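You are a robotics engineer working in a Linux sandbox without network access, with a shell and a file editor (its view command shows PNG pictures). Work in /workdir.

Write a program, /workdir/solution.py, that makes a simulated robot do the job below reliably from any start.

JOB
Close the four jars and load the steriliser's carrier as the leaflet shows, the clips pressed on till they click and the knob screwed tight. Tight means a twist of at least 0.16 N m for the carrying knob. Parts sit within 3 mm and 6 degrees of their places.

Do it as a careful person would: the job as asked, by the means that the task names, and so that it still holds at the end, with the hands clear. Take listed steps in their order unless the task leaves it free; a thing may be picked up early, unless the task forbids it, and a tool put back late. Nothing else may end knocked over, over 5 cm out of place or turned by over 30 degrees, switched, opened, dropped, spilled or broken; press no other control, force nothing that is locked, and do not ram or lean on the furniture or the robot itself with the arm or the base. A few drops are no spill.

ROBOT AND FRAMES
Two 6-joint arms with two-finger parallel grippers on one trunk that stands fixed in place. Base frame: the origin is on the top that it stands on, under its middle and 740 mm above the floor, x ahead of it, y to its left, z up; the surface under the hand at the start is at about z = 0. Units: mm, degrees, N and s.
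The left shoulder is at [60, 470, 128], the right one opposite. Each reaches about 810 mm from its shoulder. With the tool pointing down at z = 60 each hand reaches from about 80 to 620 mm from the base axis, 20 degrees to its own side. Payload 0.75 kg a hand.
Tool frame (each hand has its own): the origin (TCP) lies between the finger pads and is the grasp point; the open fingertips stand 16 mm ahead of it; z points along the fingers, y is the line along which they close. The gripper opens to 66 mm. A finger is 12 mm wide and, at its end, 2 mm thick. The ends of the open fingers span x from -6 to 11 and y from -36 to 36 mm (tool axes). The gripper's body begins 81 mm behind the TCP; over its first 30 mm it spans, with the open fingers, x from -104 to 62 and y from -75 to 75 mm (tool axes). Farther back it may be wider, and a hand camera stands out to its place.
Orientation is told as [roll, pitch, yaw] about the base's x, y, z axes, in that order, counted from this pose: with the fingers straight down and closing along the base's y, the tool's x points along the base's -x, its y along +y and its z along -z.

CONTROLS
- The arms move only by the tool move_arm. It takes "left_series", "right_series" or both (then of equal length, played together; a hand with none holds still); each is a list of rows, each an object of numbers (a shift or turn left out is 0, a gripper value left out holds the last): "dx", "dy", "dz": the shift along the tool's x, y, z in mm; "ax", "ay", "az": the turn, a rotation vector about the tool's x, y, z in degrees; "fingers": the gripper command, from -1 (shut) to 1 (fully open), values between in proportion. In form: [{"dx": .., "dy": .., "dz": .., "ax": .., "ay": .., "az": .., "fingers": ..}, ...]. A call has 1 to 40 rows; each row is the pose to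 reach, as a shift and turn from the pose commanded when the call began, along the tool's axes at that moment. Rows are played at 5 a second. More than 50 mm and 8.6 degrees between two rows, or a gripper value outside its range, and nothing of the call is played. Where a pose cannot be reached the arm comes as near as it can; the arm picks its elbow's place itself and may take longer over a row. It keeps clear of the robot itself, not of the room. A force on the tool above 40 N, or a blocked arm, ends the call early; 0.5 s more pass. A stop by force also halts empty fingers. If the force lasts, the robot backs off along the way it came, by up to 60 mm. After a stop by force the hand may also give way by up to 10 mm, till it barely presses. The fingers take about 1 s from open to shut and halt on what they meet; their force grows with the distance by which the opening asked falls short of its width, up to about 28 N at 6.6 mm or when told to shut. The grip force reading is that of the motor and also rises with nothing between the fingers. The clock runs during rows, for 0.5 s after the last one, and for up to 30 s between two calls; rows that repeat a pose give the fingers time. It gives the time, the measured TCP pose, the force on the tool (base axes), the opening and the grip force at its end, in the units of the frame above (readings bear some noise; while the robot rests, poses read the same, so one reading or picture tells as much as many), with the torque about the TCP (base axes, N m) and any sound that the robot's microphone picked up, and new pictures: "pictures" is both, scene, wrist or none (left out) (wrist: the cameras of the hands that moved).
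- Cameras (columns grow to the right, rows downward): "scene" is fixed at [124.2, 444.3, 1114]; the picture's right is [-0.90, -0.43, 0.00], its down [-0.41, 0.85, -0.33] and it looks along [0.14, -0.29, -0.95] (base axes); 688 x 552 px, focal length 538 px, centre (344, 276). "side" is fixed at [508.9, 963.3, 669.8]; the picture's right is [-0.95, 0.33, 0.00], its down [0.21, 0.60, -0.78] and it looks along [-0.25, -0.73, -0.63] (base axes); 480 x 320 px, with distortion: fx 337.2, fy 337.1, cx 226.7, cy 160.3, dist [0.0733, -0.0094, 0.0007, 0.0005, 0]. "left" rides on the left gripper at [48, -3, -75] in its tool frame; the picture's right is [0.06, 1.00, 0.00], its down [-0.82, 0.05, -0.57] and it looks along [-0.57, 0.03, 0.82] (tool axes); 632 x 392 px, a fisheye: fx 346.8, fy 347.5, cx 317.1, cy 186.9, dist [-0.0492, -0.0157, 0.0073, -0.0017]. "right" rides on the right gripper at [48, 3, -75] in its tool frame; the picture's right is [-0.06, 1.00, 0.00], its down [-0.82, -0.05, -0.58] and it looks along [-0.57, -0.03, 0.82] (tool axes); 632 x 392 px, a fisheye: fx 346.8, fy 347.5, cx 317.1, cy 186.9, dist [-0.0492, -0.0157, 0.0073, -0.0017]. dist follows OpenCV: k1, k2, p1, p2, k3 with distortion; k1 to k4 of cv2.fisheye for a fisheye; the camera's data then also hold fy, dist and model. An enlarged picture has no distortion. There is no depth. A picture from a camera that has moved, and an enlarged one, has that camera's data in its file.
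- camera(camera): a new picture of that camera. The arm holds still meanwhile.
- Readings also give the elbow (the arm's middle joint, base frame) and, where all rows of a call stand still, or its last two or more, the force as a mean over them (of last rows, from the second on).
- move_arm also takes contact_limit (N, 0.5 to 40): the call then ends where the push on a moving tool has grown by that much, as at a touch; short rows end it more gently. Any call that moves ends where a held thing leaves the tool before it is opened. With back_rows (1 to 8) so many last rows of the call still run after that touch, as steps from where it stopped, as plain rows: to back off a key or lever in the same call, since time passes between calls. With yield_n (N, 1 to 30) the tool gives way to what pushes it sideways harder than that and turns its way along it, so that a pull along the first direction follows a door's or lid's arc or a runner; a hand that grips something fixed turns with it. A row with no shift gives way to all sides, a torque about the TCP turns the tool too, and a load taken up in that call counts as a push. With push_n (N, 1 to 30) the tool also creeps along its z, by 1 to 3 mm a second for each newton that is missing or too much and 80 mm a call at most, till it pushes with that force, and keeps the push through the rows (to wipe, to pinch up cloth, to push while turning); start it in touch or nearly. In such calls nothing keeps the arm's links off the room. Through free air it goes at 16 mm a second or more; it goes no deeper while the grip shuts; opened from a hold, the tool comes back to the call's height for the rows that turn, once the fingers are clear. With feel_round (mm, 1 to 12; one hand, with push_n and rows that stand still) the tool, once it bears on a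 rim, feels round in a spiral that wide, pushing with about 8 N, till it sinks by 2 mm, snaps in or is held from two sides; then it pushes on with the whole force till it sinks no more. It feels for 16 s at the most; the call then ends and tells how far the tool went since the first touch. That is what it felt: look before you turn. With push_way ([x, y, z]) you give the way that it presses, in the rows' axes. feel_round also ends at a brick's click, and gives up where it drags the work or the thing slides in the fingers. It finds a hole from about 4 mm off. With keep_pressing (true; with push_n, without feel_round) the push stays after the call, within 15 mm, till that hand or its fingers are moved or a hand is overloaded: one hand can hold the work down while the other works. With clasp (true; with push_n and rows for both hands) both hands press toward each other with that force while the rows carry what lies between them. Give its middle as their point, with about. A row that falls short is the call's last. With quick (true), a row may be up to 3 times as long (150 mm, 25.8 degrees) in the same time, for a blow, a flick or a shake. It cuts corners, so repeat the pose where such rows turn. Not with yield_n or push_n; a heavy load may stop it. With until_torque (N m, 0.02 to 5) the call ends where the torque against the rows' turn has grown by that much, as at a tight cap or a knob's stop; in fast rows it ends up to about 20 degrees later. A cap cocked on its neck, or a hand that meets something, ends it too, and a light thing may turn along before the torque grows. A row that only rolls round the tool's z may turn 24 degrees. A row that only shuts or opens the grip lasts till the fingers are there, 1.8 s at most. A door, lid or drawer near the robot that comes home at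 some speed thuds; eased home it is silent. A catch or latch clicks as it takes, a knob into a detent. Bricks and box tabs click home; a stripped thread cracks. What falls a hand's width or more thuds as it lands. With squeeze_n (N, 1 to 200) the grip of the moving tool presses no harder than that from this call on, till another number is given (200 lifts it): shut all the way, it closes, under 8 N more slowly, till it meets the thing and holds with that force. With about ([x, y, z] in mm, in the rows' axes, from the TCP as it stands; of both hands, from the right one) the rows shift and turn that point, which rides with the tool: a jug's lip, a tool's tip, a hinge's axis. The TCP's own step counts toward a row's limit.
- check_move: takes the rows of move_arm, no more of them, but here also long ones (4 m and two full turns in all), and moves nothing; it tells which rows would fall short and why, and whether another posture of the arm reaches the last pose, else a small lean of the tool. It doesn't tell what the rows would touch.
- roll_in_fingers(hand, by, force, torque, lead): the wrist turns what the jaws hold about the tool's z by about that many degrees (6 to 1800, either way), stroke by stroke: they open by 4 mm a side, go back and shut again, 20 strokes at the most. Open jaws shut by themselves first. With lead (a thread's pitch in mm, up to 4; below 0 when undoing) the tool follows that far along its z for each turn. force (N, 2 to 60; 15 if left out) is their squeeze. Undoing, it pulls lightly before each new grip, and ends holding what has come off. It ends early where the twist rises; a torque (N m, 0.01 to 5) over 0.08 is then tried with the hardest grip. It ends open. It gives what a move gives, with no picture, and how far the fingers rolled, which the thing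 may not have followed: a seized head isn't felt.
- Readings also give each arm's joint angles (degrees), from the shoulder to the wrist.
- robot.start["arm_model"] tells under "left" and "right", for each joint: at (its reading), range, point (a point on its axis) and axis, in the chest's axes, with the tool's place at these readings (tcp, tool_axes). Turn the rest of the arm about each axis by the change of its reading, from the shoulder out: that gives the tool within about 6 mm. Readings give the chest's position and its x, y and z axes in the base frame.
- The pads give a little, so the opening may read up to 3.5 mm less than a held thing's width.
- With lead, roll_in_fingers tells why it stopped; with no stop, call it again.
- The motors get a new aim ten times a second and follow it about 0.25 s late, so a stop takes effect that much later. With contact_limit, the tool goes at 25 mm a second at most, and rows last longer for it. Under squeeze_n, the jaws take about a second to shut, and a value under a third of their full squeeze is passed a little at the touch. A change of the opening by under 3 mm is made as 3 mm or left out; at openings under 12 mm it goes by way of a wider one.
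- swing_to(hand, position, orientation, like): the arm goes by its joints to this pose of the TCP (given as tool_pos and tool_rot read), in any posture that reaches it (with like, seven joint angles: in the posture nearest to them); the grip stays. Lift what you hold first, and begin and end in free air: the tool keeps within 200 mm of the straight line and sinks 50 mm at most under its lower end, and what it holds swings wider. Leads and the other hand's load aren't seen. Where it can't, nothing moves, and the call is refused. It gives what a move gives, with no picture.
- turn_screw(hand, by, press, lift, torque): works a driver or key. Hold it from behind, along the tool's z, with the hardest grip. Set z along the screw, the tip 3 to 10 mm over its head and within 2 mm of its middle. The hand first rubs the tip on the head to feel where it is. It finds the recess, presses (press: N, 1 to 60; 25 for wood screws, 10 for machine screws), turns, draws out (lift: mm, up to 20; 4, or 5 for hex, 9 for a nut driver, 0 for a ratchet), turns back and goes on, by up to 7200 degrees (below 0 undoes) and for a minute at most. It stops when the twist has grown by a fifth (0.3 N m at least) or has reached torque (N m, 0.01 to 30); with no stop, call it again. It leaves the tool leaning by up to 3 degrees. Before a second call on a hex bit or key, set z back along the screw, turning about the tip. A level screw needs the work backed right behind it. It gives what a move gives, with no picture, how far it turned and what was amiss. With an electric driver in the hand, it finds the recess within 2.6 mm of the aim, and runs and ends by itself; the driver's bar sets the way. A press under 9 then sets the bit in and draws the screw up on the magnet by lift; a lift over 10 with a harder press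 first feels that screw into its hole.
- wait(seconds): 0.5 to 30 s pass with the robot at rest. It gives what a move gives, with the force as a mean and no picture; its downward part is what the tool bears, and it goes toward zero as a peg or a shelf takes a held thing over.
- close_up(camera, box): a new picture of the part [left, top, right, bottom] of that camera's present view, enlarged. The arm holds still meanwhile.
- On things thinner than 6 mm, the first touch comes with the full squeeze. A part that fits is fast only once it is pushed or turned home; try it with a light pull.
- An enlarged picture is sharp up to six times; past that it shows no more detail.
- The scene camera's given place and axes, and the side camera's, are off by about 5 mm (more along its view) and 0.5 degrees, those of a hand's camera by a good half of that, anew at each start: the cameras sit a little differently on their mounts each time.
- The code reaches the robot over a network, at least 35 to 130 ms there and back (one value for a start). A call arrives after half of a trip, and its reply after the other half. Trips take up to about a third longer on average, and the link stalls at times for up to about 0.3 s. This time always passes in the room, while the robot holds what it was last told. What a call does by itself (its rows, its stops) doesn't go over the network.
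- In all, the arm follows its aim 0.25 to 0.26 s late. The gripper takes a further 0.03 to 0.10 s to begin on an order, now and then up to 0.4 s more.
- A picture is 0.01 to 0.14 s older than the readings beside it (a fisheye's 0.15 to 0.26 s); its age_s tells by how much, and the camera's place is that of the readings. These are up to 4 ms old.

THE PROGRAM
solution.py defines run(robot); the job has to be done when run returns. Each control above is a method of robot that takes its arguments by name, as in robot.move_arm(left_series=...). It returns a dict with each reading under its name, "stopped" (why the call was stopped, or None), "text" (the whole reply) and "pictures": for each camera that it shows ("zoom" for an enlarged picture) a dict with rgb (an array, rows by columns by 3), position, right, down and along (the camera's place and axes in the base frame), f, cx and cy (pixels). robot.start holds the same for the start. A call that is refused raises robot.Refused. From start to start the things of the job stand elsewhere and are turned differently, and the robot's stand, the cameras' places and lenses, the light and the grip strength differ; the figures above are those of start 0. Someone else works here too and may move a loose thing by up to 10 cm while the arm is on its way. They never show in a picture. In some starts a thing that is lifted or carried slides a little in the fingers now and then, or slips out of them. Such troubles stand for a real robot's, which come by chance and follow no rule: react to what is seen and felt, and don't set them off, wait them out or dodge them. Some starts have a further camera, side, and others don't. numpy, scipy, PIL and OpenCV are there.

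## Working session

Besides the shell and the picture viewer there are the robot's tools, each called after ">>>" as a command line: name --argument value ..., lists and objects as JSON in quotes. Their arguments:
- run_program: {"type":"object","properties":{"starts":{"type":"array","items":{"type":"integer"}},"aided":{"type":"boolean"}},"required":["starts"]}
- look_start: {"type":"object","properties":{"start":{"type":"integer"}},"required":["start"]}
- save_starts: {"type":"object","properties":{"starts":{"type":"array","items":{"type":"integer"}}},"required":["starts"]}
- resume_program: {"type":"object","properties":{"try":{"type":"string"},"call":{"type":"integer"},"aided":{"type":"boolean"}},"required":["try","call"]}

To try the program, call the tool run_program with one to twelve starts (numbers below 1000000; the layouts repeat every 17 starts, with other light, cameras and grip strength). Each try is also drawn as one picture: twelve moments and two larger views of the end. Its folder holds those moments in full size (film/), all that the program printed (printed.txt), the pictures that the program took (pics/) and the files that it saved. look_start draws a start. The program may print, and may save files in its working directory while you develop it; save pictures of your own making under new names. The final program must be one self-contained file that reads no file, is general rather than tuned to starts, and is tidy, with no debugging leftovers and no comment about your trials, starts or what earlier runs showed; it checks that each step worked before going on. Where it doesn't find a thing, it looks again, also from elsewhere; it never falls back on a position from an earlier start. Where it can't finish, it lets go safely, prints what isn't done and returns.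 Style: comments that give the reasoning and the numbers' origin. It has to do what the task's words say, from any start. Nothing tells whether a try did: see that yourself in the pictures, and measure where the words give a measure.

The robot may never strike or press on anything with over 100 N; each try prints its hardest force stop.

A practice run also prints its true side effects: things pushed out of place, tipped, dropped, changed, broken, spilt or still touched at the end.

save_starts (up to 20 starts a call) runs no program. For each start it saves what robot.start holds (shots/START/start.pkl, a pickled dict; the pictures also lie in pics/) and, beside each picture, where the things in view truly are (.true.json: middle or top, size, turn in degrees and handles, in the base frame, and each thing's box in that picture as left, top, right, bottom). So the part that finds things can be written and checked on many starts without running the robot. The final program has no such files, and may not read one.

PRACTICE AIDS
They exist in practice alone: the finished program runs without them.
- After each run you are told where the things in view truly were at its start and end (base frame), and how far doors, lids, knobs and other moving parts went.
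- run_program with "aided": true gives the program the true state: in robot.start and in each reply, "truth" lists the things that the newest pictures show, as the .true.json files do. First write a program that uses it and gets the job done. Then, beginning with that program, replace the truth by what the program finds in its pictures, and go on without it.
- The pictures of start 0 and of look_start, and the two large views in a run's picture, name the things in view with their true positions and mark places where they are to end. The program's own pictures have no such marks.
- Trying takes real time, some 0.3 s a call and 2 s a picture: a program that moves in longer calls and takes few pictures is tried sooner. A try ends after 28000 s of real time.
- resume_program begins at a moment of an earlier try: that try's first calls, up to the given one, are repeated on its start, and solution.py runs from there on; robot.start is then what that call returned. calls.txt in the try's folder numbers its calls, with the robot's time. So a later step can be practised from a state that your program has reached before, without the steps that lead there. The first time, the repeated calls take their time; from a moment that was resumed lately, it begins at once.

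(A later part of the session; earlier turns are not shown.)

```bash
cd /workdir && cat src/k_job.py
```

```text
# ---------------------------------------------------------------------------------------------
# The job
# ---------------------------------------------------------------------------------------------

# The knob drops 3.5 mm over its stud before the thread begins; it sinks by 1.25 mm a turn.
THREAD, PITCH = 8.5, 1.25
TIGHT = 0.42    # N m as read: twice what is asked, with the wrist's friction on top


class Seat:
    """A place for one thing, given in the carrier's frame. In a stack it is centred on the seat below."""

    def __init__(self, kind, local, below=None):
        self.kind, self.local, self.below, self.thing = kind, local, below, None

    @property
    def stack(self):
        return [self.below.thing, *self.below.stack] if self.below else []

    def pose(self, carrier):
        pose = carrier.pose @ self.local
        if self.below and self.below.thing:
            pose[:2, 3] = self.below.thing.pose[:2, 3]
        return pose

    def miss(self, thing, carrier):
        """A thing's shift from this seat along the seat's axes, and its turn about the upright."""
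        local = inverse(self.pose(carrier)) @ thing.pose
        return local[:3, 3], wrap(bearing(local[:3, 0]), 360 / len(HANDLING[self.kind].turns))

    def holds(self, thing, carrier):
        """A seal or a clip stands high, and may lean, until it is pressed; the tube has some play."""
        offset, yaw = self.miss(thing, carrier)
        high, leaning = (7, 9) if self.kind in (SEAL, CLIP, THERMOMETER) else (4.5, 3.5)
        return length(offset[:2]) < 4.5 and abs(offset[2]) < high and lean(thing.pose) < leaning and abs(yaw) < 20


def leaflet_steps():
    """The leaflet's steps in their order, each a list of seats that may be filled in any order.

    Its view from above, with the tube at the top, gives each jar's ring and each seal's tab, and
    has all clips lie crosswise.
    """
    stacks = []
    for jar, ring, tab in zip(JARS, (135, 45, 225, 315), (135, 45, 45, 135)):
        foot, stack = turn("z", ring) @ shift(RING_RADIUS, 0, SEAT_LEVEL) @ turn("z", -ring), [None]
        for kind, height, yaw in ((jar, 0, 0), (SEAL, 77, tab), (LID, 74.1, 0), (CLIP, 91.1, 0)):
            stack.append(Seat(kind, foot @ shift(0, 0, height) @ turn("z", yaw), stack[-1]))
        stacks.append(stack[1:])
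    return [*map(list, zip(*stacks)), [Seat(KNOB, shift(0, 0, WASHER_TOP))], [Seat(THERMOMETER, shift(0, TUBE_Y, SEAT_LEVEL))]]


def askew(tools, direction):
    """A cost for fingers that do not close along this direction."""
    return 2 * np.sin(np.radians(bearing(tools[:, :3, 1]) - bearing(direction))) ** 2


def all_round(pose, make, *arguments):
    """The tool poses that make() gives for each tilt, at each turn about the pose's z axis."""
    height, *rest = arguments
    return ((pose @ turn("z", ROUND))[:, None] @ np.array([make(height, tilt, *rest) for tilt in TILTS])).reshape(-1, 4, 4)


class Job(Hands):
    SPARE_TRIES = 10    # for each thing

    def __init__(self, robot):
        super().__init__(robot)
        self.steps = leaflet_steps()
        self.failures = []      # (thing, arm, grip) of the moves that went wrong
        self.move = None
        self.false_alarms = 0   # how often a hand has missed the carrier in this step, though it stood in its place
        self.handy = set()      # things that need not be brought out before their turn
        self.tight = False

    @property
    def seated(self):
        return [seat.thing for step in self.steps for seat in step if seat.thing]

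    def loose(self, kind):
        return [thing for thing in self.all(kind) if thing not in self.seated]

    # ----- one thing

    def choose(self, seats):
        """The next thing and its seat: as few things as possible should have to change hands."""
        things = list(dict.fromkeys(thing for seat in seats for thing in self.loose(seat.kind)))
        handling = HANDLING[seats[0].kind]
        places = np.array([seat.pose(self.carrier) for seat in seats])
        at_things = grip_costs(self.arms, handling, np.array([thing.pose for thing in things]))
        costs = np.minimum(at_things[:, None] + 1.5 * grip_costs(self.arms, handling, places), 4).min(3)
        for (i, thing), (j, seat) in itertools.product(enumerate(things), enumerate(seats)):
            costs[i, j] += 1e3 * (thing.kind is not seat.kind) + 2 * sum(failed is thing for failed, *_ in self.failures)
            # One that lies askew on a seat has to be seen to before another is put there.
            costs[i, j] -= 100 * (length((thing.pose - places[j])[:2, 3]) < 35)
        pairs = zip(*optimize.linear_sum_assignment(costs.min(2)))
        i, j = min(pairs, key=lambda pair: np.min(costs[pair] + [arm in self.parked for arm in self.arms]))
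        return things[i], seats[j]

    def fetch(self, thing, seat, coming=()):
        """Get the thing into a grip that can seat it, by way of the table where it needs another.

        With blocks that are yet to come, it is only brought to a place where it can wait.
        """
        for _ in range(6):
            under = [other for other in self.seated if length((other.pose - thing.pose)[:2, 3]) < 20]
            here, there = self.blocks(thing, *under), self.blocks(thing, *seat.stack)
            self.move = thing, None, None
            arm, grip, stop = plan(self.arms, thing, seat.pose(self.carrier), here, there,
                                   [failure[1:] for failure in self.failures], coming)
            self.move = thing, arm, grip
            arm.heard = ""
            self.take(arm, thing, grip, here)
            if thing.kind is CLIP and under and self.snaps_on():
                return self.let_go(seat.pose(self.carrier))
            self.raise_load(here)
            if stop is None:
                return
            self.put_down(stop, [*here, *coming])
            if coming:
                return
        raise Trouble(f"the {thing.kind.name} does not get to its place")

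    def snaps_on(self):
        """A clip that is to be set straight may snap on as it is gripped, and would carry its jar off."""
        load, arm = self.load, self.load.arm
        self.lift(shift(0, 0, 10) @ load.taken_at)
        if "snap" in arm.heard:
            arm.go(arm.line(load.taken_at), pace=5)
        return "snap" in arm.heard

    def bring_out(self, seat):
        """Move the things of this seat's kind that the closed jars would hem in, while a hand gets at them."""
        # The jars have 2 mm of play, and what only the scene camera has seen is known to about 4 mm.
        coming = [part + block(0, 0, 4, 6) for upper in itertools.chain(*self.steps[:4])
                  for part in Thing(upper.kind, upper.pose(self.carrier)).blocks()]
        for thing in self.loose(seat.kind):
            if thing not in self.handy:
                now, later = (picking_costs(self.arms, thing, blocks).min()
                              for blocks in (self.blocks(thing), self.blocks(thing, *self.all(*JARS)) + coming))
                if later > now + 0.5 and len(self.failures) < 3:
                    log('BRING OUT',thing.kind.name,thing.middle,now,later)  # DEV
                    self.fetch(thing, seat, coming)
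                if np.isfinite(min(now, later)):    # else a loose jar may be in the way, which will go
                    self.handy.add(thing)

    def put_in(self, seat):
        """Lower the load into its seat. Where it lands on the rim, it is lifted and aimed anew."""
        load = self.load
        hosts = [thing for thing in seat.stack if thing.kind is not LID]    # clear glass hardly shows
        if not hosts and self.false_alarms < 2:     # else the scene camera's measure of the carrier has to do
            hosts = [self.carrier]
        load.arm.heard = ""
        for _ in range(3):
            tool = self.carry(seat.pose(self.carrier), self.blocks(load.thing, *seat.stack), hosts)
            self.cur=(tool,seat);snap(self)  # DEV
            mouth = load.handling.mouth
            if seat.kind is KNOB:
                if self.lower(tool, mouth, THREAD - 4) < mouth + 2 and self.start_thread(tool):
                    return tool
            elif self.lower(tool, mouth, load.grip.drop or -1.5) < max(0.6 * mouth, load.grip.drop + 4.5):
                return tool
            load.arm.go(load.arm.line(shift(0, 0, load.handling.lift) @ tool), pace=10)
        raise Trouble(f"the {seat.kind.name} does not go in")

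    def fill(self, thing, seat):
        # What was lost from sight may have been found in its seat; then only pressed parts are set anew.
        if not self.load and (seat.kind in (SEAL, CLIP) or not seat.holds(thing, self.carrier)):
            self.fetch(thing, seat)
        if self.load:
            self.mount(thing, seat)
        seat.thing = thing
        log('PLACED',thing.kind.name,*seat.miss(thing,self.carrier),lean(thing.pose),'t',max(a.reply['t'] for a in self.arms));truth(thing.kind.name,thing.middle);snap(self)  # DEV

    def mount(self, thing, seat):
        """Put the held thing into its seat, see that it sits true, and press it home if it needs that."""
        arm = self.load.arm
        tool = self.put_in(seat)
        self.let_go()
        if seat.kind is KNOB:
            thing.pose = shift(0, 0, THREAD) @ seat.pose(self.carrier)
        elif seat.kind is CLIP and "snap" in arm.heard:
            thing.pose = seat.pose(self.carrier)    # a soft one snaps on while it is lowered
        else:
            drop = max(seat.miss(thing, self.carrier)[0][2] - 3, 0)     # what was let go above its seat has fallen in
            thing.pose = shift(0, 0, -drop) @ thing.pose
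            thing.pose = self.look_at(arm, thing, tool, 5)
            log('LET GO',thing.kind.name,*seat.miss(thing,self.carrier),lean(thing.pose));truth(thing.kind.name,thing.middle)  # DEV
            if not seat.holds(thing, self.carrier):
                raise Trouble(f"the {thing.kind.name} sits askew")
        if seat.kind is SEAL:
            self.press_seal(arm, thing, seat, tool)
        if seat.kind is CLIP and "snap" not in arm.heard:
            self.press_clip(arm, thing, seat, tool)

    # ----- seals and clips

    def press(self, arm, thing, seat, top, opening, direction, forces):
        """Press with the fingertips on the thing's top, harder step by step, or till it snaps."""
        flat = shift(*thing.pose[:2, 3], seat.pose(self.carrier)[2, 3]) @ turn("z", bearing(direction))
        tools = all_round(flat, touch, top)
        tool = self.reach_over(arm, tools, opening, self.blocks(thing, *seat.stack), askew(tools, direction))
        arm.settle(shift(0, 0, 8) @ tool, TIP, UP, (0.8, 0.8, 2))
        arm.advance(shift(0, 0, -2) @ tool)
        for force in forces:
            log('  press',arm.miss(tool,TIP),arm.reply[arm.side+'_wrist_force'],arm.reply['stopped'],arm.reply.get('heard'))  # DEV
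            if arm.stopped or "snap" in arm.heard:
                break
            arm.bear_down(force)
        log('  press',arm.miss(tool,TIP),arm.reply[arm.side+'_wrist_force'],arm.reply['stopped'],arm.reply.get('heard'))  # DEV
        arm.go(arm.line(shift(0, 0, 20) @ tool), pace=10)

    def square_seal(self, arm, seal, seat):
        """Pinch seal and flange together. That centres the seal, and the jar is turned with its tab."""
        axis = shift(*seal.pose[:2, 3] / 2 + seat.below.thing.pose[:2, 3] / 2, SEAT_LEVEL)
        tools = all_round(axis, pinch, 74.5, 2)
        # A finger that came down on the tab would lever the ring off, so they keep over 40 degrees from it.
        from_tab = askew(tools, seal.pose[:3, 0])
        costs = min(lean(seal.pose) / 2, 1) * askew(tools, seal.pose[:3, 2]) - from_tab / 4
        tool = self.reach_over(arm, tools, FULL_OPENING, self.blocks(seal, *seat.stack),
                               np.where(from_tab < 0.85, np.inf, costs))
        arm.settle(tool, TIP, UP, (1.2, 1.2, 1.3))
        arm.set_fingers(0)
        _, yaw = seat.miss(seal, self.carrier)
        arm.advance(axis @ turn("z", -yaw) @ inverse(axis) @ tool)
        seal.pose = axis @ turn("z", -yaw) @ inverse(axis) @ seal.pose
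        self.open_up(arm, FULL_OPENING)

    def press_seal(self, arm, seal, seat, tool):
        """A seal rests on the lip's chamfer until it is pushed down on both sides, with some 10 N."""
        for done in range(4):
            if lean(seal.pose) > 2.2 or abs(seat.miss(seal, self.carrier)[1]) > 2.5:
                self.square_seal(arm, seal, seat)
                seal.pose = self.look_at(arm, seal, tool, 4)
            self.press(arm, seal, seat, 4, 50, seal.pose[:3, 2], [9, 9])
            seal.pose = self.look_at(arm, seal, tool, 4)
            log('PRESSED',*seat.miss(seal,self.carrier),lean(seal.pose));truth('seal',seal.middle)  # DEV
            if lean(seal.pose) < 1.3 + 0.4 * done and abs(seat.miss(seal, self.carrier)[1]) < 2.5 + 0.5 * done:
                return
        raise Trouble("the seal does not lie flat")

    def press_clip(self, arm, clip, seat, tool):
        """Press till it snaps. That centres it, but only from close by, and it cannot be turned afterwards."""
        seal = seat.stack[1]
        for _ in range(3):
            # The jar has 2 mm of play in its ring, and the clip may have pushed it.
            fit = self.fit(arm, seal, 3, settled=True)
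            if fit.score > 0.5 and fit.seen > 0.25:
                seat.below.thing.pose[:2, 3] = seal.pose[:2, 3] = fit.pose[:2, 3]
            offset, yaw = seat.miss(clip, self.carrier)
            log('CLIP',offset,yaw,lean(clip.pose))  # DEV
            if abs(offset[1]) > 2 or abs(yaw) > 3:
                raise Trouble("the clip sits askew")
            # The robot ends a push at 40 N.
            self.press(arm, clip, seat, 10.4, 0, clip.pose[:3, 1], [4] * 10)
            if "snap" in arm.heard:
                clip.pose = seat.pose(self.carrier)
                return
            arm.set_fingers(50)
            clip.pose = self.look_at(arm, clip, tool, 5)
        raise Trouble("the clip does not snap on")

    # ----- the knob

    @staticmethod
    def stroke(arm, tool):
        """The readings between which the wrist rolls the knob.

        A leaning tool tips its pads as it rolls, and is rolled only as far as keeps that under 11 degrees.
        """
        tilt = 180 - lean(tool)
        if tilt < 11:
            return -150, 150
        half = np.degrees(np.arcsin(np.sin(np.radians(11)) / np.sin(np.radians(tilt))))
        return np.clip(arm.solve(tool)[5] + [-half, half], -160, 160)

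    @staticmethod
    def twist(arm):
        """The torque on the wrist's last joint. Its friction makes up about 0.05 N m of it."""
        return abs(arm.read_pose(arm.reply)[:3, 2] @ arm.reply[arm.side + "_wrist_torque"])

    def spin(self, arm, last, twists):
        """Roll the knob on to this reading of the wrist; tells whether it has met resistance.

        With 14 N the pads slip at about 0.3 N m, which spares the thread when the knob seats. But
        slipping pads creep off the knob, so the roll is slow, and ends at any rise over the twists so far.
        """
        arm.set_fingers(0, 14)
        for part in np.diff(np.linspace(arm.aim[5], last, int((last - arm.aim[5]) / 100) + 2)):
            stopped = arm.roll(part, 8, until_torque=0.15)
            log('  roll',arm.joints[5].round(1),round(self.twist(arm),2),arm.tool()[:3,3],arm.reply[arm.side+'_wrist_force'],stopped,arm.reply.get('heard'))  # DEV
            if stopped or self.twist(arm) > np.median(twists) + 0.08:
                return True
            twists.append(self.twist(arm))
        return False

    def wring(self, arm):
        """Tighten with the full grip. The soft wrist gives 0.16 N m a degree, so single degrees dose it."""
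        arm.set_fingers(0)
        twists = []
        while len(twists) < 14 and max(twists, default=0) < TIGHT:
            stopped = arm.roll(1, 2)
            log('  tighten',arm.joints[5].round(1),round(self.twist(arm),2),stopped,arm.reply.get('heard'))  # DEV
            if stopped:
                raise Trouble(f"the {arm.side} arm was stopped: {stopped}")
            twists.append(self.twist(arm))
        # Where the pads slip short of that, a steady 0.3 N m still leaves 0.16 beyond the most friction.
        return twists[-1] >= TIGHT or np.mean(twists[-6:]) > 0.3

    def start_thread(self, tool):
        """Give the knob a first turn, and try with a pull of some 5 N whether the thread has taken."""
        arm = self.load.arm
        arm.roll(min(120, self.stroke(arm, tool)[1] - arm.aim[5]), 12, until_torque=0.25)
        before = arm.tool()
        arm.follow(arm.line(shift(0, 0, 8) @ before), pace=4, learn=False)
        log('PULL',arm.tool()[2,3]-before[2,3],arm.reply[arm.side+'_wrist_force'],arm.opening)  # DEV
        return arm.tool()[2, 3] - before[2, 3] < 4

    def tighten_knob(self):
        """Screw the knob down stroke by stroke, with the hand following it."""
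        seat, handling = self.steps[4][0], HANDLING[KNOB]
        knob, place, blocks = seat.thing, seat.pose(self.carrier), self.blocks(seat.thing)
        costs = grip_costs(self.arms, handling, place[None], blocks)[0] + [2 * grip.cost for grip in handling.grips]
        best = np.unravel_index(costs.argmin(), costs.shape)
        arm, grip = self.arms[best[0]], handling.grips[best[1]]
        self.use(arm)
        self.set_opening(arm, FULL_OPENING)
        tool = best_turn(arm, knob, grip, place, blocks)[0] @ grip.pose
        with contextlib.suppress(Lost):     # it cannot leave its post, which tells its place well enough
            knob.pose[:2, 3] = self.look_at(arm, knob, tool, 4, settled=True)[:2, 3]
        tool = shift(*(knob.pose - place)[:2, 3]) @ tool
        first, last = self.stroke(arm, tool)
        log('KNOB',arm.side,180-lean(tool),first,last,(knob.pose-place)[:3,3])  # DEV
        felt, twists = False, [0.14]    # the most friction that the wrist shows
        for done in range(int(3 * THREAD / PITCH * 360 / (last - first))):
            # Tipped pads may bind, so resistance is tried with a fresh grip in the middle of a stroke.
            roll = (first + last) / 2 if felt else first
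            posture = np.append(arm.solve(shift(0, 0, knob.pose[2, 3] - WASHER_TOP) @ tool)[:5], roll)
            if not done:
                self.go_to(arm, arm.tool(posture) @ BACK_OFF)
            arm.go([posture], pace=40 if done else 10)
            arm.settle(arm.tool(posture), [0, 0, 0], UP, (0.8, 0.8, 2))
            tight = felt and self.wring(arm)
            felt = not felt and self.spin(arm, last, twists)
            knob.pose[2, 3] = max(WASHER_TOP, knob.pose[2, 3] - PITCH * (arm.joints[5] - roll) / 360)
            arm.set_fingers(FULL_OPENING)
            if tight:
                break
        self.open_up(arm, FULL_OPENING)
        log('TIGHT',tight,done,knob.pose[:3,3],'t',arm.reply['t'])  # DEV
        with contextlib.suppress(Lost):     # unseen, its height goes by the turns
            knob.pose = self.look_at(arm, knob, tool, 4)
        log('TIGHT',knob.pose[:3,3])  # DEV
        if not tight or knob.pose[2, 3] > WASHER_TOP + 3.5:
            raise Trouble("the knob does not come tight on its washer")
        self.tight = True
        snap(self)  # DEV

    # ----- the whole job

    def attempt(self, action, tries):
        """Do something, and after each trouble put things in order and try again."""
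        trouble = None
        for _ in range(tries):
            try:
                self.recover(trouble)
                return action()
            except Trouble as new:
                print("Trouble:", new)
                log('TROUBLE',new,_tb.format_exc().splitlines()[-6:-1:2]);snap(self)  # DEV
                trouble = new
                if self.move:
                    self.failures.append(self.move)
                    self.move = None
        raise trouble

    def recover(self, trouble):
        """Free the hand, and find what has been lost."""
        if self.load:
            self.confirm_load()
            # The thermometer's stand has less play than its tube, so the thermometer is kept in hand.
            if self.load.handling.rests:
                self.put_back()
        elif trouble:
            for arm in set(self.arms) - self.parked:
                self.step_back(arm, 0)
        if not isinstance(trouble, Lost):
            return
        lost = trouble.thing
        self.lost.append(lost)
        if lost in (self.carrier, *self.seated):
            # The carrier may have been pushed. Only what is missed three times is taken to have left it.
            pushed = self.follow_carrier()
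            self.false_alarms += lost is self.carrier and not pushed
            if pushed or lost is self.carrier or self.lost.count(lost) < 3:
                return
            for seat in itertools.chain(*self.steps):
                if lost in (seat.thing, *seat.stack):
                    seat.thing = None
        self.things.remove(lost)
        self.find(lost.kind, lost)

    def follow_carrier(self):
        """Find the carrier, and tell whether it has been pushed; what stands in it has gone along."""
        self.clear_view()
        pose = self.carrier.pose
        for spread, step, yaws in ((120, 4, np.arange(-40, 41, 4)), (4, 0.8, [0, -2, 2])):
            view = self.close_up(apply(pose, CARRIER.points * (1 + spread / 107)))
            fit = locate(CARRIER_SHAPE, view, pose @ turn("z", yaws), [8, 8, 1, 0.2, 0.2, 5], spread, step)
            pose = levelled(fit.pose)
        log('carrier now',gap(pose,self.carrier.pose),fit.score)  # DEV
        if fit.score < 0.4:
            raise Lost(self.carrier)
        move = pose @ inverse(self.carrier.pose)
        for thing in (self.carrier, *self.seated):
            thing.pose = move @ thing.pose
        return length(gap(pose, inverse(move) @ pose)) > 4

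    def advance(self):
        """Do the next thing in the first step of the leaflet that is not complete."""
        if self.steps[4][0].thing and not self.tight:
            return self.tighten_knob()
        seats, *later = filter(None, ([seat for seat in step if seat.thing is None] for step in self.steps))
        for step in later[:-1]:     # the thermometer, which comes last, can only wait in its stand
            self.bring_out(step[0])
        if not any(self.loose(seat.kind) for seat in seats):
            self.find(seats[0].kind)
            if not self.loose(seats[0].kind):
                raise Hopeless(f"no {seats[0].kind.name} is to be found")
        self.fill(*self.choose(seats))
        self.move, self.failures, self.false_alarms = None, [], 0

    def work(self):
        while self.undone():
            self.attempt(self.advance, self.SPARE_TRIES)

    def withdraw(self):
        """Set down what a hand still holds, and fold both arms away."""
        for action in (self.confirm_load, self.put_back, self.set_down):
            if self.load:
                try_to(action)
        for arm in self.arms:
            try_to(self.park, arm)

    def undone(self):
        names = [seat.kind.name for step in self.steps for seat in step if seat.thing is None]
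        return ([f"{name} not in place ({names.count(name)})" for name in dict.fromkeys(names)]
                + ["knob not tight"] * (not self.tight))


def try_to(action, *arguments):
    try:
        action(*arguments)
    except (Trouble, Hopeless) as trouble:
        print("Gave up:", trouble)


def run(robot):
    job = Job(robot)
    try_to(lambda: (job.attempt(job.set_up, 3), job.work()))
    job.withdraw()
    if job.undone():
        print("Not done:", "; ".join(job.undone()))
    else:
        print("The jars are closed and the carrier is loaded.")
```

```bash
cd /workdir && cat src/j_hands.py
```

```text
# ---------------------------------------------------------------------------------------------
# Taking things and putting them down
# ---------------------------------------------------------------------------------------------

def vantage(arm, tool, points, balls, blocks, pillars, mask, rolls):
    """The posture in free air, close to this tool pose, from which the camera best sees the points.

    mask is the camera's view with the fingers, and what they hold, marked as hidden.
    """
    aside, back, up, inward, roll = grid([0, 12, 25, 40, 60, 80, 130], [0, 30, 55], [0, 15, 35, 60, 90, 120],
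                                         [0, 35], rolls).T
    home = unit((SHOULDERS[arm.side] - tool)[:2, 3])
    tools = shift(*np.outer(home, inward), up) @ tool @ turn("z", roll) @ shift(aside, 0, -back)
    postures = arm.solve(tools)
    gaps = arm_clearance(arm, postures, balls, blocks, 14)
    able = arm.allows(postures) & (gaps > 4)
    if not able.any():
        raise Trouble(f"the {arm.side} hand has no room to look")
    cameras, points = arm.camera(postures[able]), points[::len(points) // 60 + 1]
    seen = (mask.shows(mask.at(np.eye(4)).pixels(apply(inverse(cameras), points)), 12)
            & [unobstructed(points, camera[:3, 3], pillars) for camera in cameras]).mean(1)
    # A grazing view tells little about the distance.
    grazing = np.maximum(0.55 - unit(cameras[:, :3, 3] - points.mean(0))[:, 2], 0)
    costs = length(tools[:, :3, 3] - tool[:3, 3]) / 450 + np.abs(roll) / 900 + (14 - gaps) / 25
    return postures[able][np.argmax(seen - grazing - costs[able])]


class Load:
    """A thing in a hand. held is its pose in the tool frame, width the opening that it left."""

    PIVOT = TIP - [0, 0, 6]     # the middle of what the pads touch
    PADS = np.eye(3)[:, [0, 2, 1]]  # their plane, and its normal
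    # How far the held pose may be off (mm and degrees along the tool's axes). The closing fingers
    # centre a thing and square it to their pads; later it moves little, unless it slides.
    NEW, KNOWN, SLID = [0.6, 2, 0.6, 0.7, 0.9, 3], [0.4, 0.3, 0.4, 0.4, 1, 0.5], [4, 2, 4, 3, 6, 4]

    def __init__(self, arm, thing, grip, held):
        self.arm, self.thing, self.grip, self.held, self.width = arm, thing, grip, held, arm.opening
        self.handling = HANDLING[thing.kind]
        self.taken_at, self.taken_from = arm.tool(), thing.pose

    @property
    def pose(self):
        return self.arm.tool() @ self.held

    @property
    def raised(self):
        """The tool's pose with the thing lifted clear of where it was taken."""
        return shift(0, 0, self.handling.lift) @ self.taken_at

    def balls(self):
        points = apply(self.held, self.thing.kind.points[::4])
        return np.vstack([hand_balls(self.width), np.column_stack([points, np.full(len(points), 2)])])

    def masked(self, view):
        """The view without the held thing; a seal hides only what lies behind its ring."""
        if self.thing.kind is SEAL:
            for part in turn("z", np.arange(0, 360, 20)):
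                view.hide(apply(self.pose @ part, grid([21.5, 29.5], [-5, 5], [0, 4])), 2)
            view.hide(apply(self.pose, grid([26, 40], [-6, 6], [0, 4])), 2)
        else:
            view.hide(apply(self.pose, self.thing.kind.points), 4)
        return view

    def fit_within(self, shape, view, doubt, reach, spins=()):
        swings = [turn(axis, times * size) for axis, size in zip("yz", doubt[4:]) for times in (0, -1, 1, -2, 2)]
        guesses = [*(shift(*self.PIVOT) @ np.array(swings) @ shift(*-self.PIVOT) @ self.held),
                   *(self.held @ turn("z", spin) for spin in spins)]
        modes = np.column_stack([about(self.PIVOT, self.held, doubt),
                                 gap(self.held @ turn("z", max(spins, default=0) / 2), self.held)])
        return locate(shape, view, guesses, modes, reach, 1, self.PADS, centred=True)

    def fit(self, shape, view, usual):
        """The held pose that best fits a view given in the tool frame.

        Much is hidden by the fingers, and a free fit would wander along the line of sight.
        So it is held to the usual doubt, unless a slide clearly fits better.
        """
        # A seal that slides between the pads spins about its own middle.
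        spins = (-5, 5, -10, 10, -15, 15) if self.thing.kind is SEAL else ()
        held = self.fit_within(shape, view, usual, usual[1] + 1)
        slid = self.fit_within(shape, view, self.SLID, 10, spins)
        # Where little of it shows, some slide always fits a bit better.
        telling = min(held.seen, slid.seen) > 0.4 or held.score < self.handling.sure
        log('  scores %.2f %.2f'%(held.score,slid.score),'WIDE %s'%'!' if telling and slid.score > held.score + 0.06 else '')  # DEV
        return slid if telling and slid.score > held.score + 0.06 else held

    def fit_thermometer(self, view):
        """Seen end on, its ticks and digits pass for edges. So its cap is found first, then its swing about that."""
        top = self.held @ shift(0, 0, CAP_LEVEL)
        cap = locate(CAP_SHAPE, view, [top], [6, 2, 6, 3, 8, 3], 14, 1, self.PADS, keep=4, centred=True).pose
        beside_cap = view.at(view.pose)
        beside_cap.hide(apply(cap, CAP_SHAPE.edges[:, POINT]), 4)

        def refine(picture, guess, play):
            modes = about(cap[:3, 3], guess, [play, play, play, 1, 1, 1])
            return Fit(THERMOMETER_SHAPE, [picture], guess, modes, widths=(6, 4, 3, 2, 1.5, 1, 1))

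        def merit(fit):
            """Misses count against hits, so the scale is taken to be hidden only if it is found nowhere."""
            return (fit.score - 0.4 - 0.015 * abs(gap(fit.pose, self.held)[4])) * fit.count

        swung = nudge(top, grid(*(cap - top)[:3, 3], 0, np.arange(-15, 16), 0)) @ shift(0, 0, -CAP_LEVEL)
        return refine(view, max((refine(beside_cap, guess, 0.1) for guess in swung), key=merit).pose, 0.5)

    def check(self, usual=KNOWN):
        """See in a picture of the hand whether the thing has slid along the pads or swung on them."""
        arm, self.thing.pose = self.arm, self.pose
        view = arm.picture(self.thing.points, 40)
        shape = self.thing.shape_from(view.eye)
        view = view.at(inverse(arm.tool()) @ view.pose)
        fit = self.fit_thermometer(view) if self.thing.kind is THERMOMETER else self.fit(shape, view, usual).judged()
        slide = to_six(shift(*-self.PIVOT) @ fit.pose @ self.grip.pose @ shift(*self.PIVOT))
        log('in hand',self.thing.kind.name,gap(fit.pose,self.held),'score %.2f seen %.2f'%(fit.score,fit.seen),'open',arm.opening,'slide',slide);show(view,shape,fit.pose)  # DEV
        if fit.score < self.handling.sure or abs(arm.opening - self.width) > 4:
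            raise Trouble(f"the {self.thing.kind.name} is not held as it should be")
        self.held = fit.pose
        # Beyond this the fingers would be in the way at the seat; so it gets a new grip if it can.
        if self.handling.rests and (length(slide[[0, 2]]) > 8 or length(slide[3:5]) > 11):
            raise Trouble(f"the {self.thing.kind.name} hangs askew")


class Hands(Bench):
    """Moves one thing at a time, and measures it with the hand camera at every step."""

    def __init__(self, robot):
        super().__init__(robot)
        self.load = None

    def masked(self, view, thing):
        """The view without the load, and without the clips and the knob where they lie higher than the thing."""
        for other in self.all(CLIP, KNOB):
            if other.middle[2] > thing.middle[2] + 5 and not (self.load and self.load.thing is other):
                view.hide(other.points, 4)
        return self.load.masked(view) if self.load else view

    def fit(self, arm, thing, spread, settled=False):
        """Fit the thing within spread mm of where it is thought to be, in a new picture.

        The height of a settled thing is known, which counts where only a part of it is in sight.
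        """
        view = arm.picture(thing.points, 30 + 2 * spread)
        view = self.masked(view, thing)
        shape, pillars = thing.shape_from(view.eye), self.pillars(thing)
        yaws = [0] if lean(thing.pose) < 10 and thing.kind not in (SEAL, CLIP, CARRIER) else [0, -spread / 2, spread / 2]
        guesses = [nudge(thing.pose, [0, 0, z, 0, 0, yaw]) for z in ([0] if settled else [0, -2, 2]) for yaw in yaws]
        pivot = apply(thing.pose, [shape.edges[:, POINT].mean(0)])[0]
        doubt = [spread, spread, 0.8, 0.5, 0.5, 4] if settled else [3, 3, 2, 1.5, 1.5, 4]
        fit = locate(shape, view, guesses, about(pivot, thing.pose, doubt), spread, max(0.7, spread / 10),
                     pillars=pillars, centred=settled).judged()
        # A ring's edges fit at any turn, and those of its tab only when they are close already.
        if thing.kind is SEAL and fit.score > SEAL.enough[2] and abs(spin := tab_turn(view, fit.pose)) > 2:
            turned = fit.pose @ turn("z", spin + np.array([0, -3, 3]))
            other = locate(shape, view, turned, about(pivot, turned[0], doubt), 1, 0.7, pillars=pillars)
            log('TAB',spin,fit.score,other.score)  # DEV
            fit = other if other.score > fit.score else fit
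        log('measure',thing.kind.name,'moved',gap(fit.pose,thing.pose),'score %.2f seen %.2f'%(fit.score,fit.seen));show(view,shape,fit.pose,pillars)  # DEV
        return fit

    def measure(self, arm, thing, spread, settled=False):
        """The thing's pose. Where it isn't clearly found at once, it is looked for farther round."""
        fit = self.fit(arm, thing, spread, settled)
        if fit.seen < 0.1:      # hidden, which is no sign that it has gone
            return thing.pose
        if fit.score < thing.kind.enough[2] + 0.1:
            wider = self.fit(arm, thing, 2 * spread + 4, settled)
            fit = wider if wider.seen > 0.1 and wider.score > fit.score + 0.03 else fit
        # What has only been glimpsed may lie quite otherwise, and a poor fit would not show that.
        if fit.score < thing.kind.enough[2] + 0.1 * (thing in self.glimpsed):
            raise Lost(thing)
        self.glimpsed.discard(thing)
        return fit.pose

    def bulk(self, arm):
        if self.load and self.load.arm is arm:
            return self.load.balls(), self.blocks(self.load.thing)
        return super().bulk(arm)

    def go_by_joints(self, arm, posture, pace=40):
        """Glass and rubber hang by the pads' friction alone, so a load is carried more slowly."""
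        super().go_by_joints(arm, posture, 28 if self.load else pace)

    def stow(self, arm):
        """A load is not swung out over the floor; it waits over the place that it came from."""
        if self.load and self.load.arm is arm:
            self.go_to(arm, self.load.raised)
        else:
            super().stow(arm)

    def step_back(self, arm, opening):
        """Draw an empty hand back if it is close to something, or would be with this opening."""
        swept = np.vstack([hand_balls(width) for width in np.linspace(arm.opening, opening, 4)])
        if clearance(carried(arm.tool(), swept), [part for thing in self.things for part in thing.blocks()]) < 2:
            log('STEP BACK')  # DEV
            arm.go(arm.line(arm.tool() @ BACK_OFF), pace=10)

    def set_opening(self, arm, opening):
        """Make an empty hand ready, without catching hold of anything on the way."""
        self.step_back(arm, opening)
        arm.set_fingers(opening)
        if arm.opening > opening + 3.5:
            self.open_up(arm, FULL_OPENING)
            raise Trouble(f"something is between the {arm.side} hand's fingers")

    def look_at(self, arm, thing, tool, spread, settled=False):
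        """Measure a thing from close to this tool pose."""
        mask = arm.without_fingers(arm.lens, arm.opening)
        points = apply(thing.pose, thing.shape_from((tool @ arm.mount)[:3, 3] + 60 * UP).edges[:, POINT])
        if thing.kind is CARRIER:   # only the part that the load is to go into matters
            points = points[length((points - (tool @ self.load.held)[:3, 3])[:, :2]) < 40]
        balls, blocks = self.bulk(arm)
        if self.load:
            mask, rolls = self.load.masked(mask), [0]
        else:   # an empty hand may roll its camera round to a better side, but is not to straddle anything
            balls, rolls = np.vstack([balls, hand_balls(0)]), [0, 90, -90, 180]
        self.go_by_joints(arm, vantage(arm, tool, points, balls, blocks, self.pillars(thing), mask, rolls))
        return self.measure(arm, thing, spread, settled)

    def take(self, arm, thing, grip, blocks):
        """Measure the thing, and close the fingers on it."""
        self.use(arm)
        self.set_opening(arm, grip.opening)
        thing.pose, skew = best_turn(arm, thing, grip, thing.pose, blocks, picking=True)
        thing.pose = self.look_at(arm, thing, grip.tool(thing.pose, skew), 14)
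        tool = grip.tool(thing.pose, skew)
        joints = arm.solve(np.array([tool, tool @ BACK_OFF]))
        if (np.any((joints < JOINT_LOW - 4) | (joints > JOINT_HIGH + 4))
                or arm_clearance(arm, joints, behind_tips(hand_balls(grip.opening)), blocks).min() < -3):
            raise Trouble(f"the {thing.kind.name} lies otherwise than was planned for")
        self.go_to(arm, tool @ BACK_OFF)
        arm.settle(tool @ shift(0, 0, -22), TIP, -tool[:3, 2], 1.5)
        # Someone may have moved it since, so one last look before the fingers go down round it.
        fit = self.fit(arm, thing, 3, settled=True)
        if fit.seen > 0.3 and fit.score < 0.7 * thing.kind.enough[2]:
            raise Lost(thing)
        try:
            self.close_in(arm, tool)
        except Trouble:
            self.open_up(arm, grip.opening)
            raise
        arm.set_fingers(0)
        log('gripped',arm.opening,arm.reply[arm.side+'_finger_force'],'skew',skew)  # DEV
        # The pads give by up to 3.5 mm, and a rubber wall by some more.
        if not max(1, grip.width - 6) < arm.opening < grip.width + 6:
            self.open_up(arm, grip.opening)
            raise Trouble(f"the {thing.kind.name} was missed")
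        # The fingers have centred it and squared it to their pads; only the miss along the pads remains.
        miss = to_six(inverse(arm.tool()) @ tool) * [1, 0, 1, 0, 1, 0]
        self.load = Load(arm, thing, grip, to_pose(miss) @ inverse(grip.pose))

    def unease(self, tools):
        """Over 1 where the shoulder is too weak to lift the load, or it would be lifted beside the table's edge."""
        load = self.load
        strain = gravity_load(load.arm.solve(tools))[..., 1] - MOST_LOAD if load.thing.kind in JARS else -1
        return np.maximum(1 + 2 * strain, (130 - self.from_edge(tools)) / 55).clip(0)

    def raise_load(self, blocks):
        load = self.load
        if self.unease(load.arm.tool()) > 1:
            self.draw_in(blocks)
        self.lift(load.raised)
        load.check(Load.NEW)    # only now does it hang by the grip, and show if it tips

    @staticmethod
    def close_in(arm, tool):
        """Bring the open fingers round a thing in one go if they can, since rocking may push it away."""
        for short in (8, 0):
            arm.advance(tool @ shift(0, 0, -short), catch_up=True)
            log('  in',short,arm.miss(tool @ shift(0, 0, -short), TIP))  # DEV
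            arm.check_free(tool @ shift(0, 0, -short), TIP, 6)
        if length(arm.miss(tool, TIP)) > 1.6:
            arm.settle(tool, TIP, -tool[:3, 2], 1.3)

    def draw_in(self, blocks):
        """Slide the load over the table toward the shoulder, to where it can be lifted at ease."""
        load, arm = self.load, self.load.arm
        aside, way, yaw = grid(np.arange(-90, 91, 15), [30, 50, 70, 90, 110], [0, -10, 10, -20, 20]).T
        home = np.radians(bearing((SHOULDERS[arm.side] - load.pose)[:2, 3]) + aside)
        steps = np.column_stack([way * np.cos(home), way * np.sin(home), 0 * way, 0 * way, 0 * way, yaw])
        tools = nudge(shift(0, 0, 4) @ arm.tool(), np.linspace(0.1, 1, 10)[:, None, None] * steps)
        gaps = arm_clearance(arm, arm.solve(shift(0, 0, 10) @ tools), load.balls(), blocks).min(0)
        costs = posture_cost(arm, tools).max(0) + way / 400 + np.exp(-gaps.clip(0) / 4) + self.unease(tools[-1]) / 2
        best = np.argmin(np.where(gaps > 1, costs, np.inf))
        log('DRAW',steps[best],costs[best],gaps[best],gravity_load(arm.joints)[1],gravity_load(arm.solve(tools[-1,best]))[1])  # DEV
        if gaps[best] > 1 and np.isfinite(costs[best]):
            try:
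                arm.go(arm.solve(tools[:, best]), pace=10)
            finally:
                # Should it have to be put back, then here.
                sunk = shift(0, 0, load.taken_at[2, 3] - arm.tool()[2, 3])
                load.taken_at, load.taken_from = sunk @ arm.tool(), sunk @ load.pose
            log('  drawn',arm.miss(tools[-1,best],TIP),arm.reply[arm.side+'_wrist_force'])  # DEV

    def lift(self, tool):
        """At a stretch the joints' friction may swallow most of a lift, so what is missing is made up."""
        arm = self.load.arm
        for _ in range(4):
            arm.go(arm.line(tool), pace=10)
            log('  lift',arm.miss(tool,TIP))  # DEV
            if arm.miss(tool, TIP)[2] > -5:
                break

    def carry(self, place, blocks, hosts=()):
        """Bring the load to just above its place. Tells the tool's pose for it at the place.

        Of the hosts that the load is to sit on, the first that shows is measured from nearly the
        same posture, so that what errors the arm has left cancel out.
        """
        load, arm = self.load, self.load.arm
        self.use(arm)
        lift = shift(0, 0, load.handling.lift)
        place, _ = best_turn(arm, load.thing, load.grip, place, blocks)
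        for host in hosts:
            try:
                pose = self.look_at(arm, host, lift @ place @ inverse(load.held), 3, settled=True)
            except Lost:
                if host is hosts[-1]:
                    raise
                continue
            place = shift(*apply(pose @ inverse(host.pose), [place[:3, 3]])[0] - place[:3, 3]) @ place
            host.pose[:2, 3] = pose[:2, 3]
            break
        self.go_to(arm, lift @ place @ inverse(load.held))
        load.check()
        return place @ inverse(load.held)

    def lower(self, tool, mouth, to=-1.5):
        """Lower the load through the mouth of its place; tells how far above the place it stopped."""
        arm, foot = self.load.arm, self.load.held[:3, 3]
        arm.settle(shift(0, 0, mouth + 3) @ tool, foot, UP, (0.6, 0.6, 2.0))
        for height in np.linspace(mouth + 3, to, int((mouth + 3 - to) / 10) + 2)[1:]:
            stopped = arm.advance(shift(0, 0, height) @ tool)
            log('  down',round(height,1),arm.miss(tool, foot),arm.reply[arm.side+'_wrist_force'],arm.reply['stopped'],arm.reply.get('heard'))  # DEV
            if stopped:
                raise Trouble(f"the {arm.side} arm was stopped: {stopped}")
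            # The arm gives by about 1 mm for each newton, so lagging by 7 mm means a light touch.
            if arm.miss(tool, foot)[2] > height + 7:
                break
        return arm.miss(tool, foot)[2]

    @staticmethod
    def open_up(arm, opening):
        arm.set_fingers(opening)
        arm.go(arm.line(arm.tool() @ BACK_OFF), pace=10)

    def let_go(self, pose=None):
        """Open the hand and draw it back. The load comes to lie in this pose, if that is known."""
        load, self.load = self.load, None
        load.thing.pose = load.pose if pose is None else pose
        self.open_up(load.arm, load.grip.opening)

    def put_down(self, place, blocks):
        """Set the load on the table or the rack, and let go only once it has come down."""
        for _ in range(3):
            tool = self.carry(place, blocks)
            if self.lower(tool, 0) < 5:
                return self.let_go(tool @ self.load.held)
            self.lift(shift(0, 0, 10) @ self.load.arm.tool())
        raise Trouble(f"the {self.load.thing.kind.name} does not come down")

    def confirm_load(self):
        """After a trouble, find out whether the hand still holds its load."""
        load = self.load
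        load.arm.set_fingers(0)
        if load.arm.opening < max(1, load.width - 4):
            self.load, load.thing.pose = None, load.pose
            raise Lost(load.thing)
        load.width = load.arm.opening

    def put_back(self):
        """Free the hand where it took its load: however that hangs, there is room for both."""
        load = self.load
        self.go_to(load.arm, load.raised)
        load.arm.follow(load.arm.line(load.taken_at), pace=5, learn=False, contact_limit=20)
        self.let_go(load.taken_from)

    def set_down(self):
        """As a last resort, lower the load straight down till something bears it."""
        arm = self.load.arm
        drop = apply(self.load.pose, self.load.thing.kind.points)[:, 2].min() + 3
        arm.follow(arm.line(shift(0, 0, -drop) @ arm.tool()), pace=5, learn=False, contact_limit=8)
        self.let_go()

    def reach_over(self, arm, tools, opening, blocks, costs=0):
        """Choose the handiest of these tool poses, and bring the hand to just above it."""
        costs = stance_cost(arm, tools, [opening], 18, blocks) + costs
        if not np.isfinite(costs.min()):
            raise Trouble(f"the {arm.side} hand has no room")
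        self.set_opening(arm, opening)
        self.go_to(arm, shift(0, 0, 18) @ tools[costs.argmin()])
        return tools[costs.argmin()]
```

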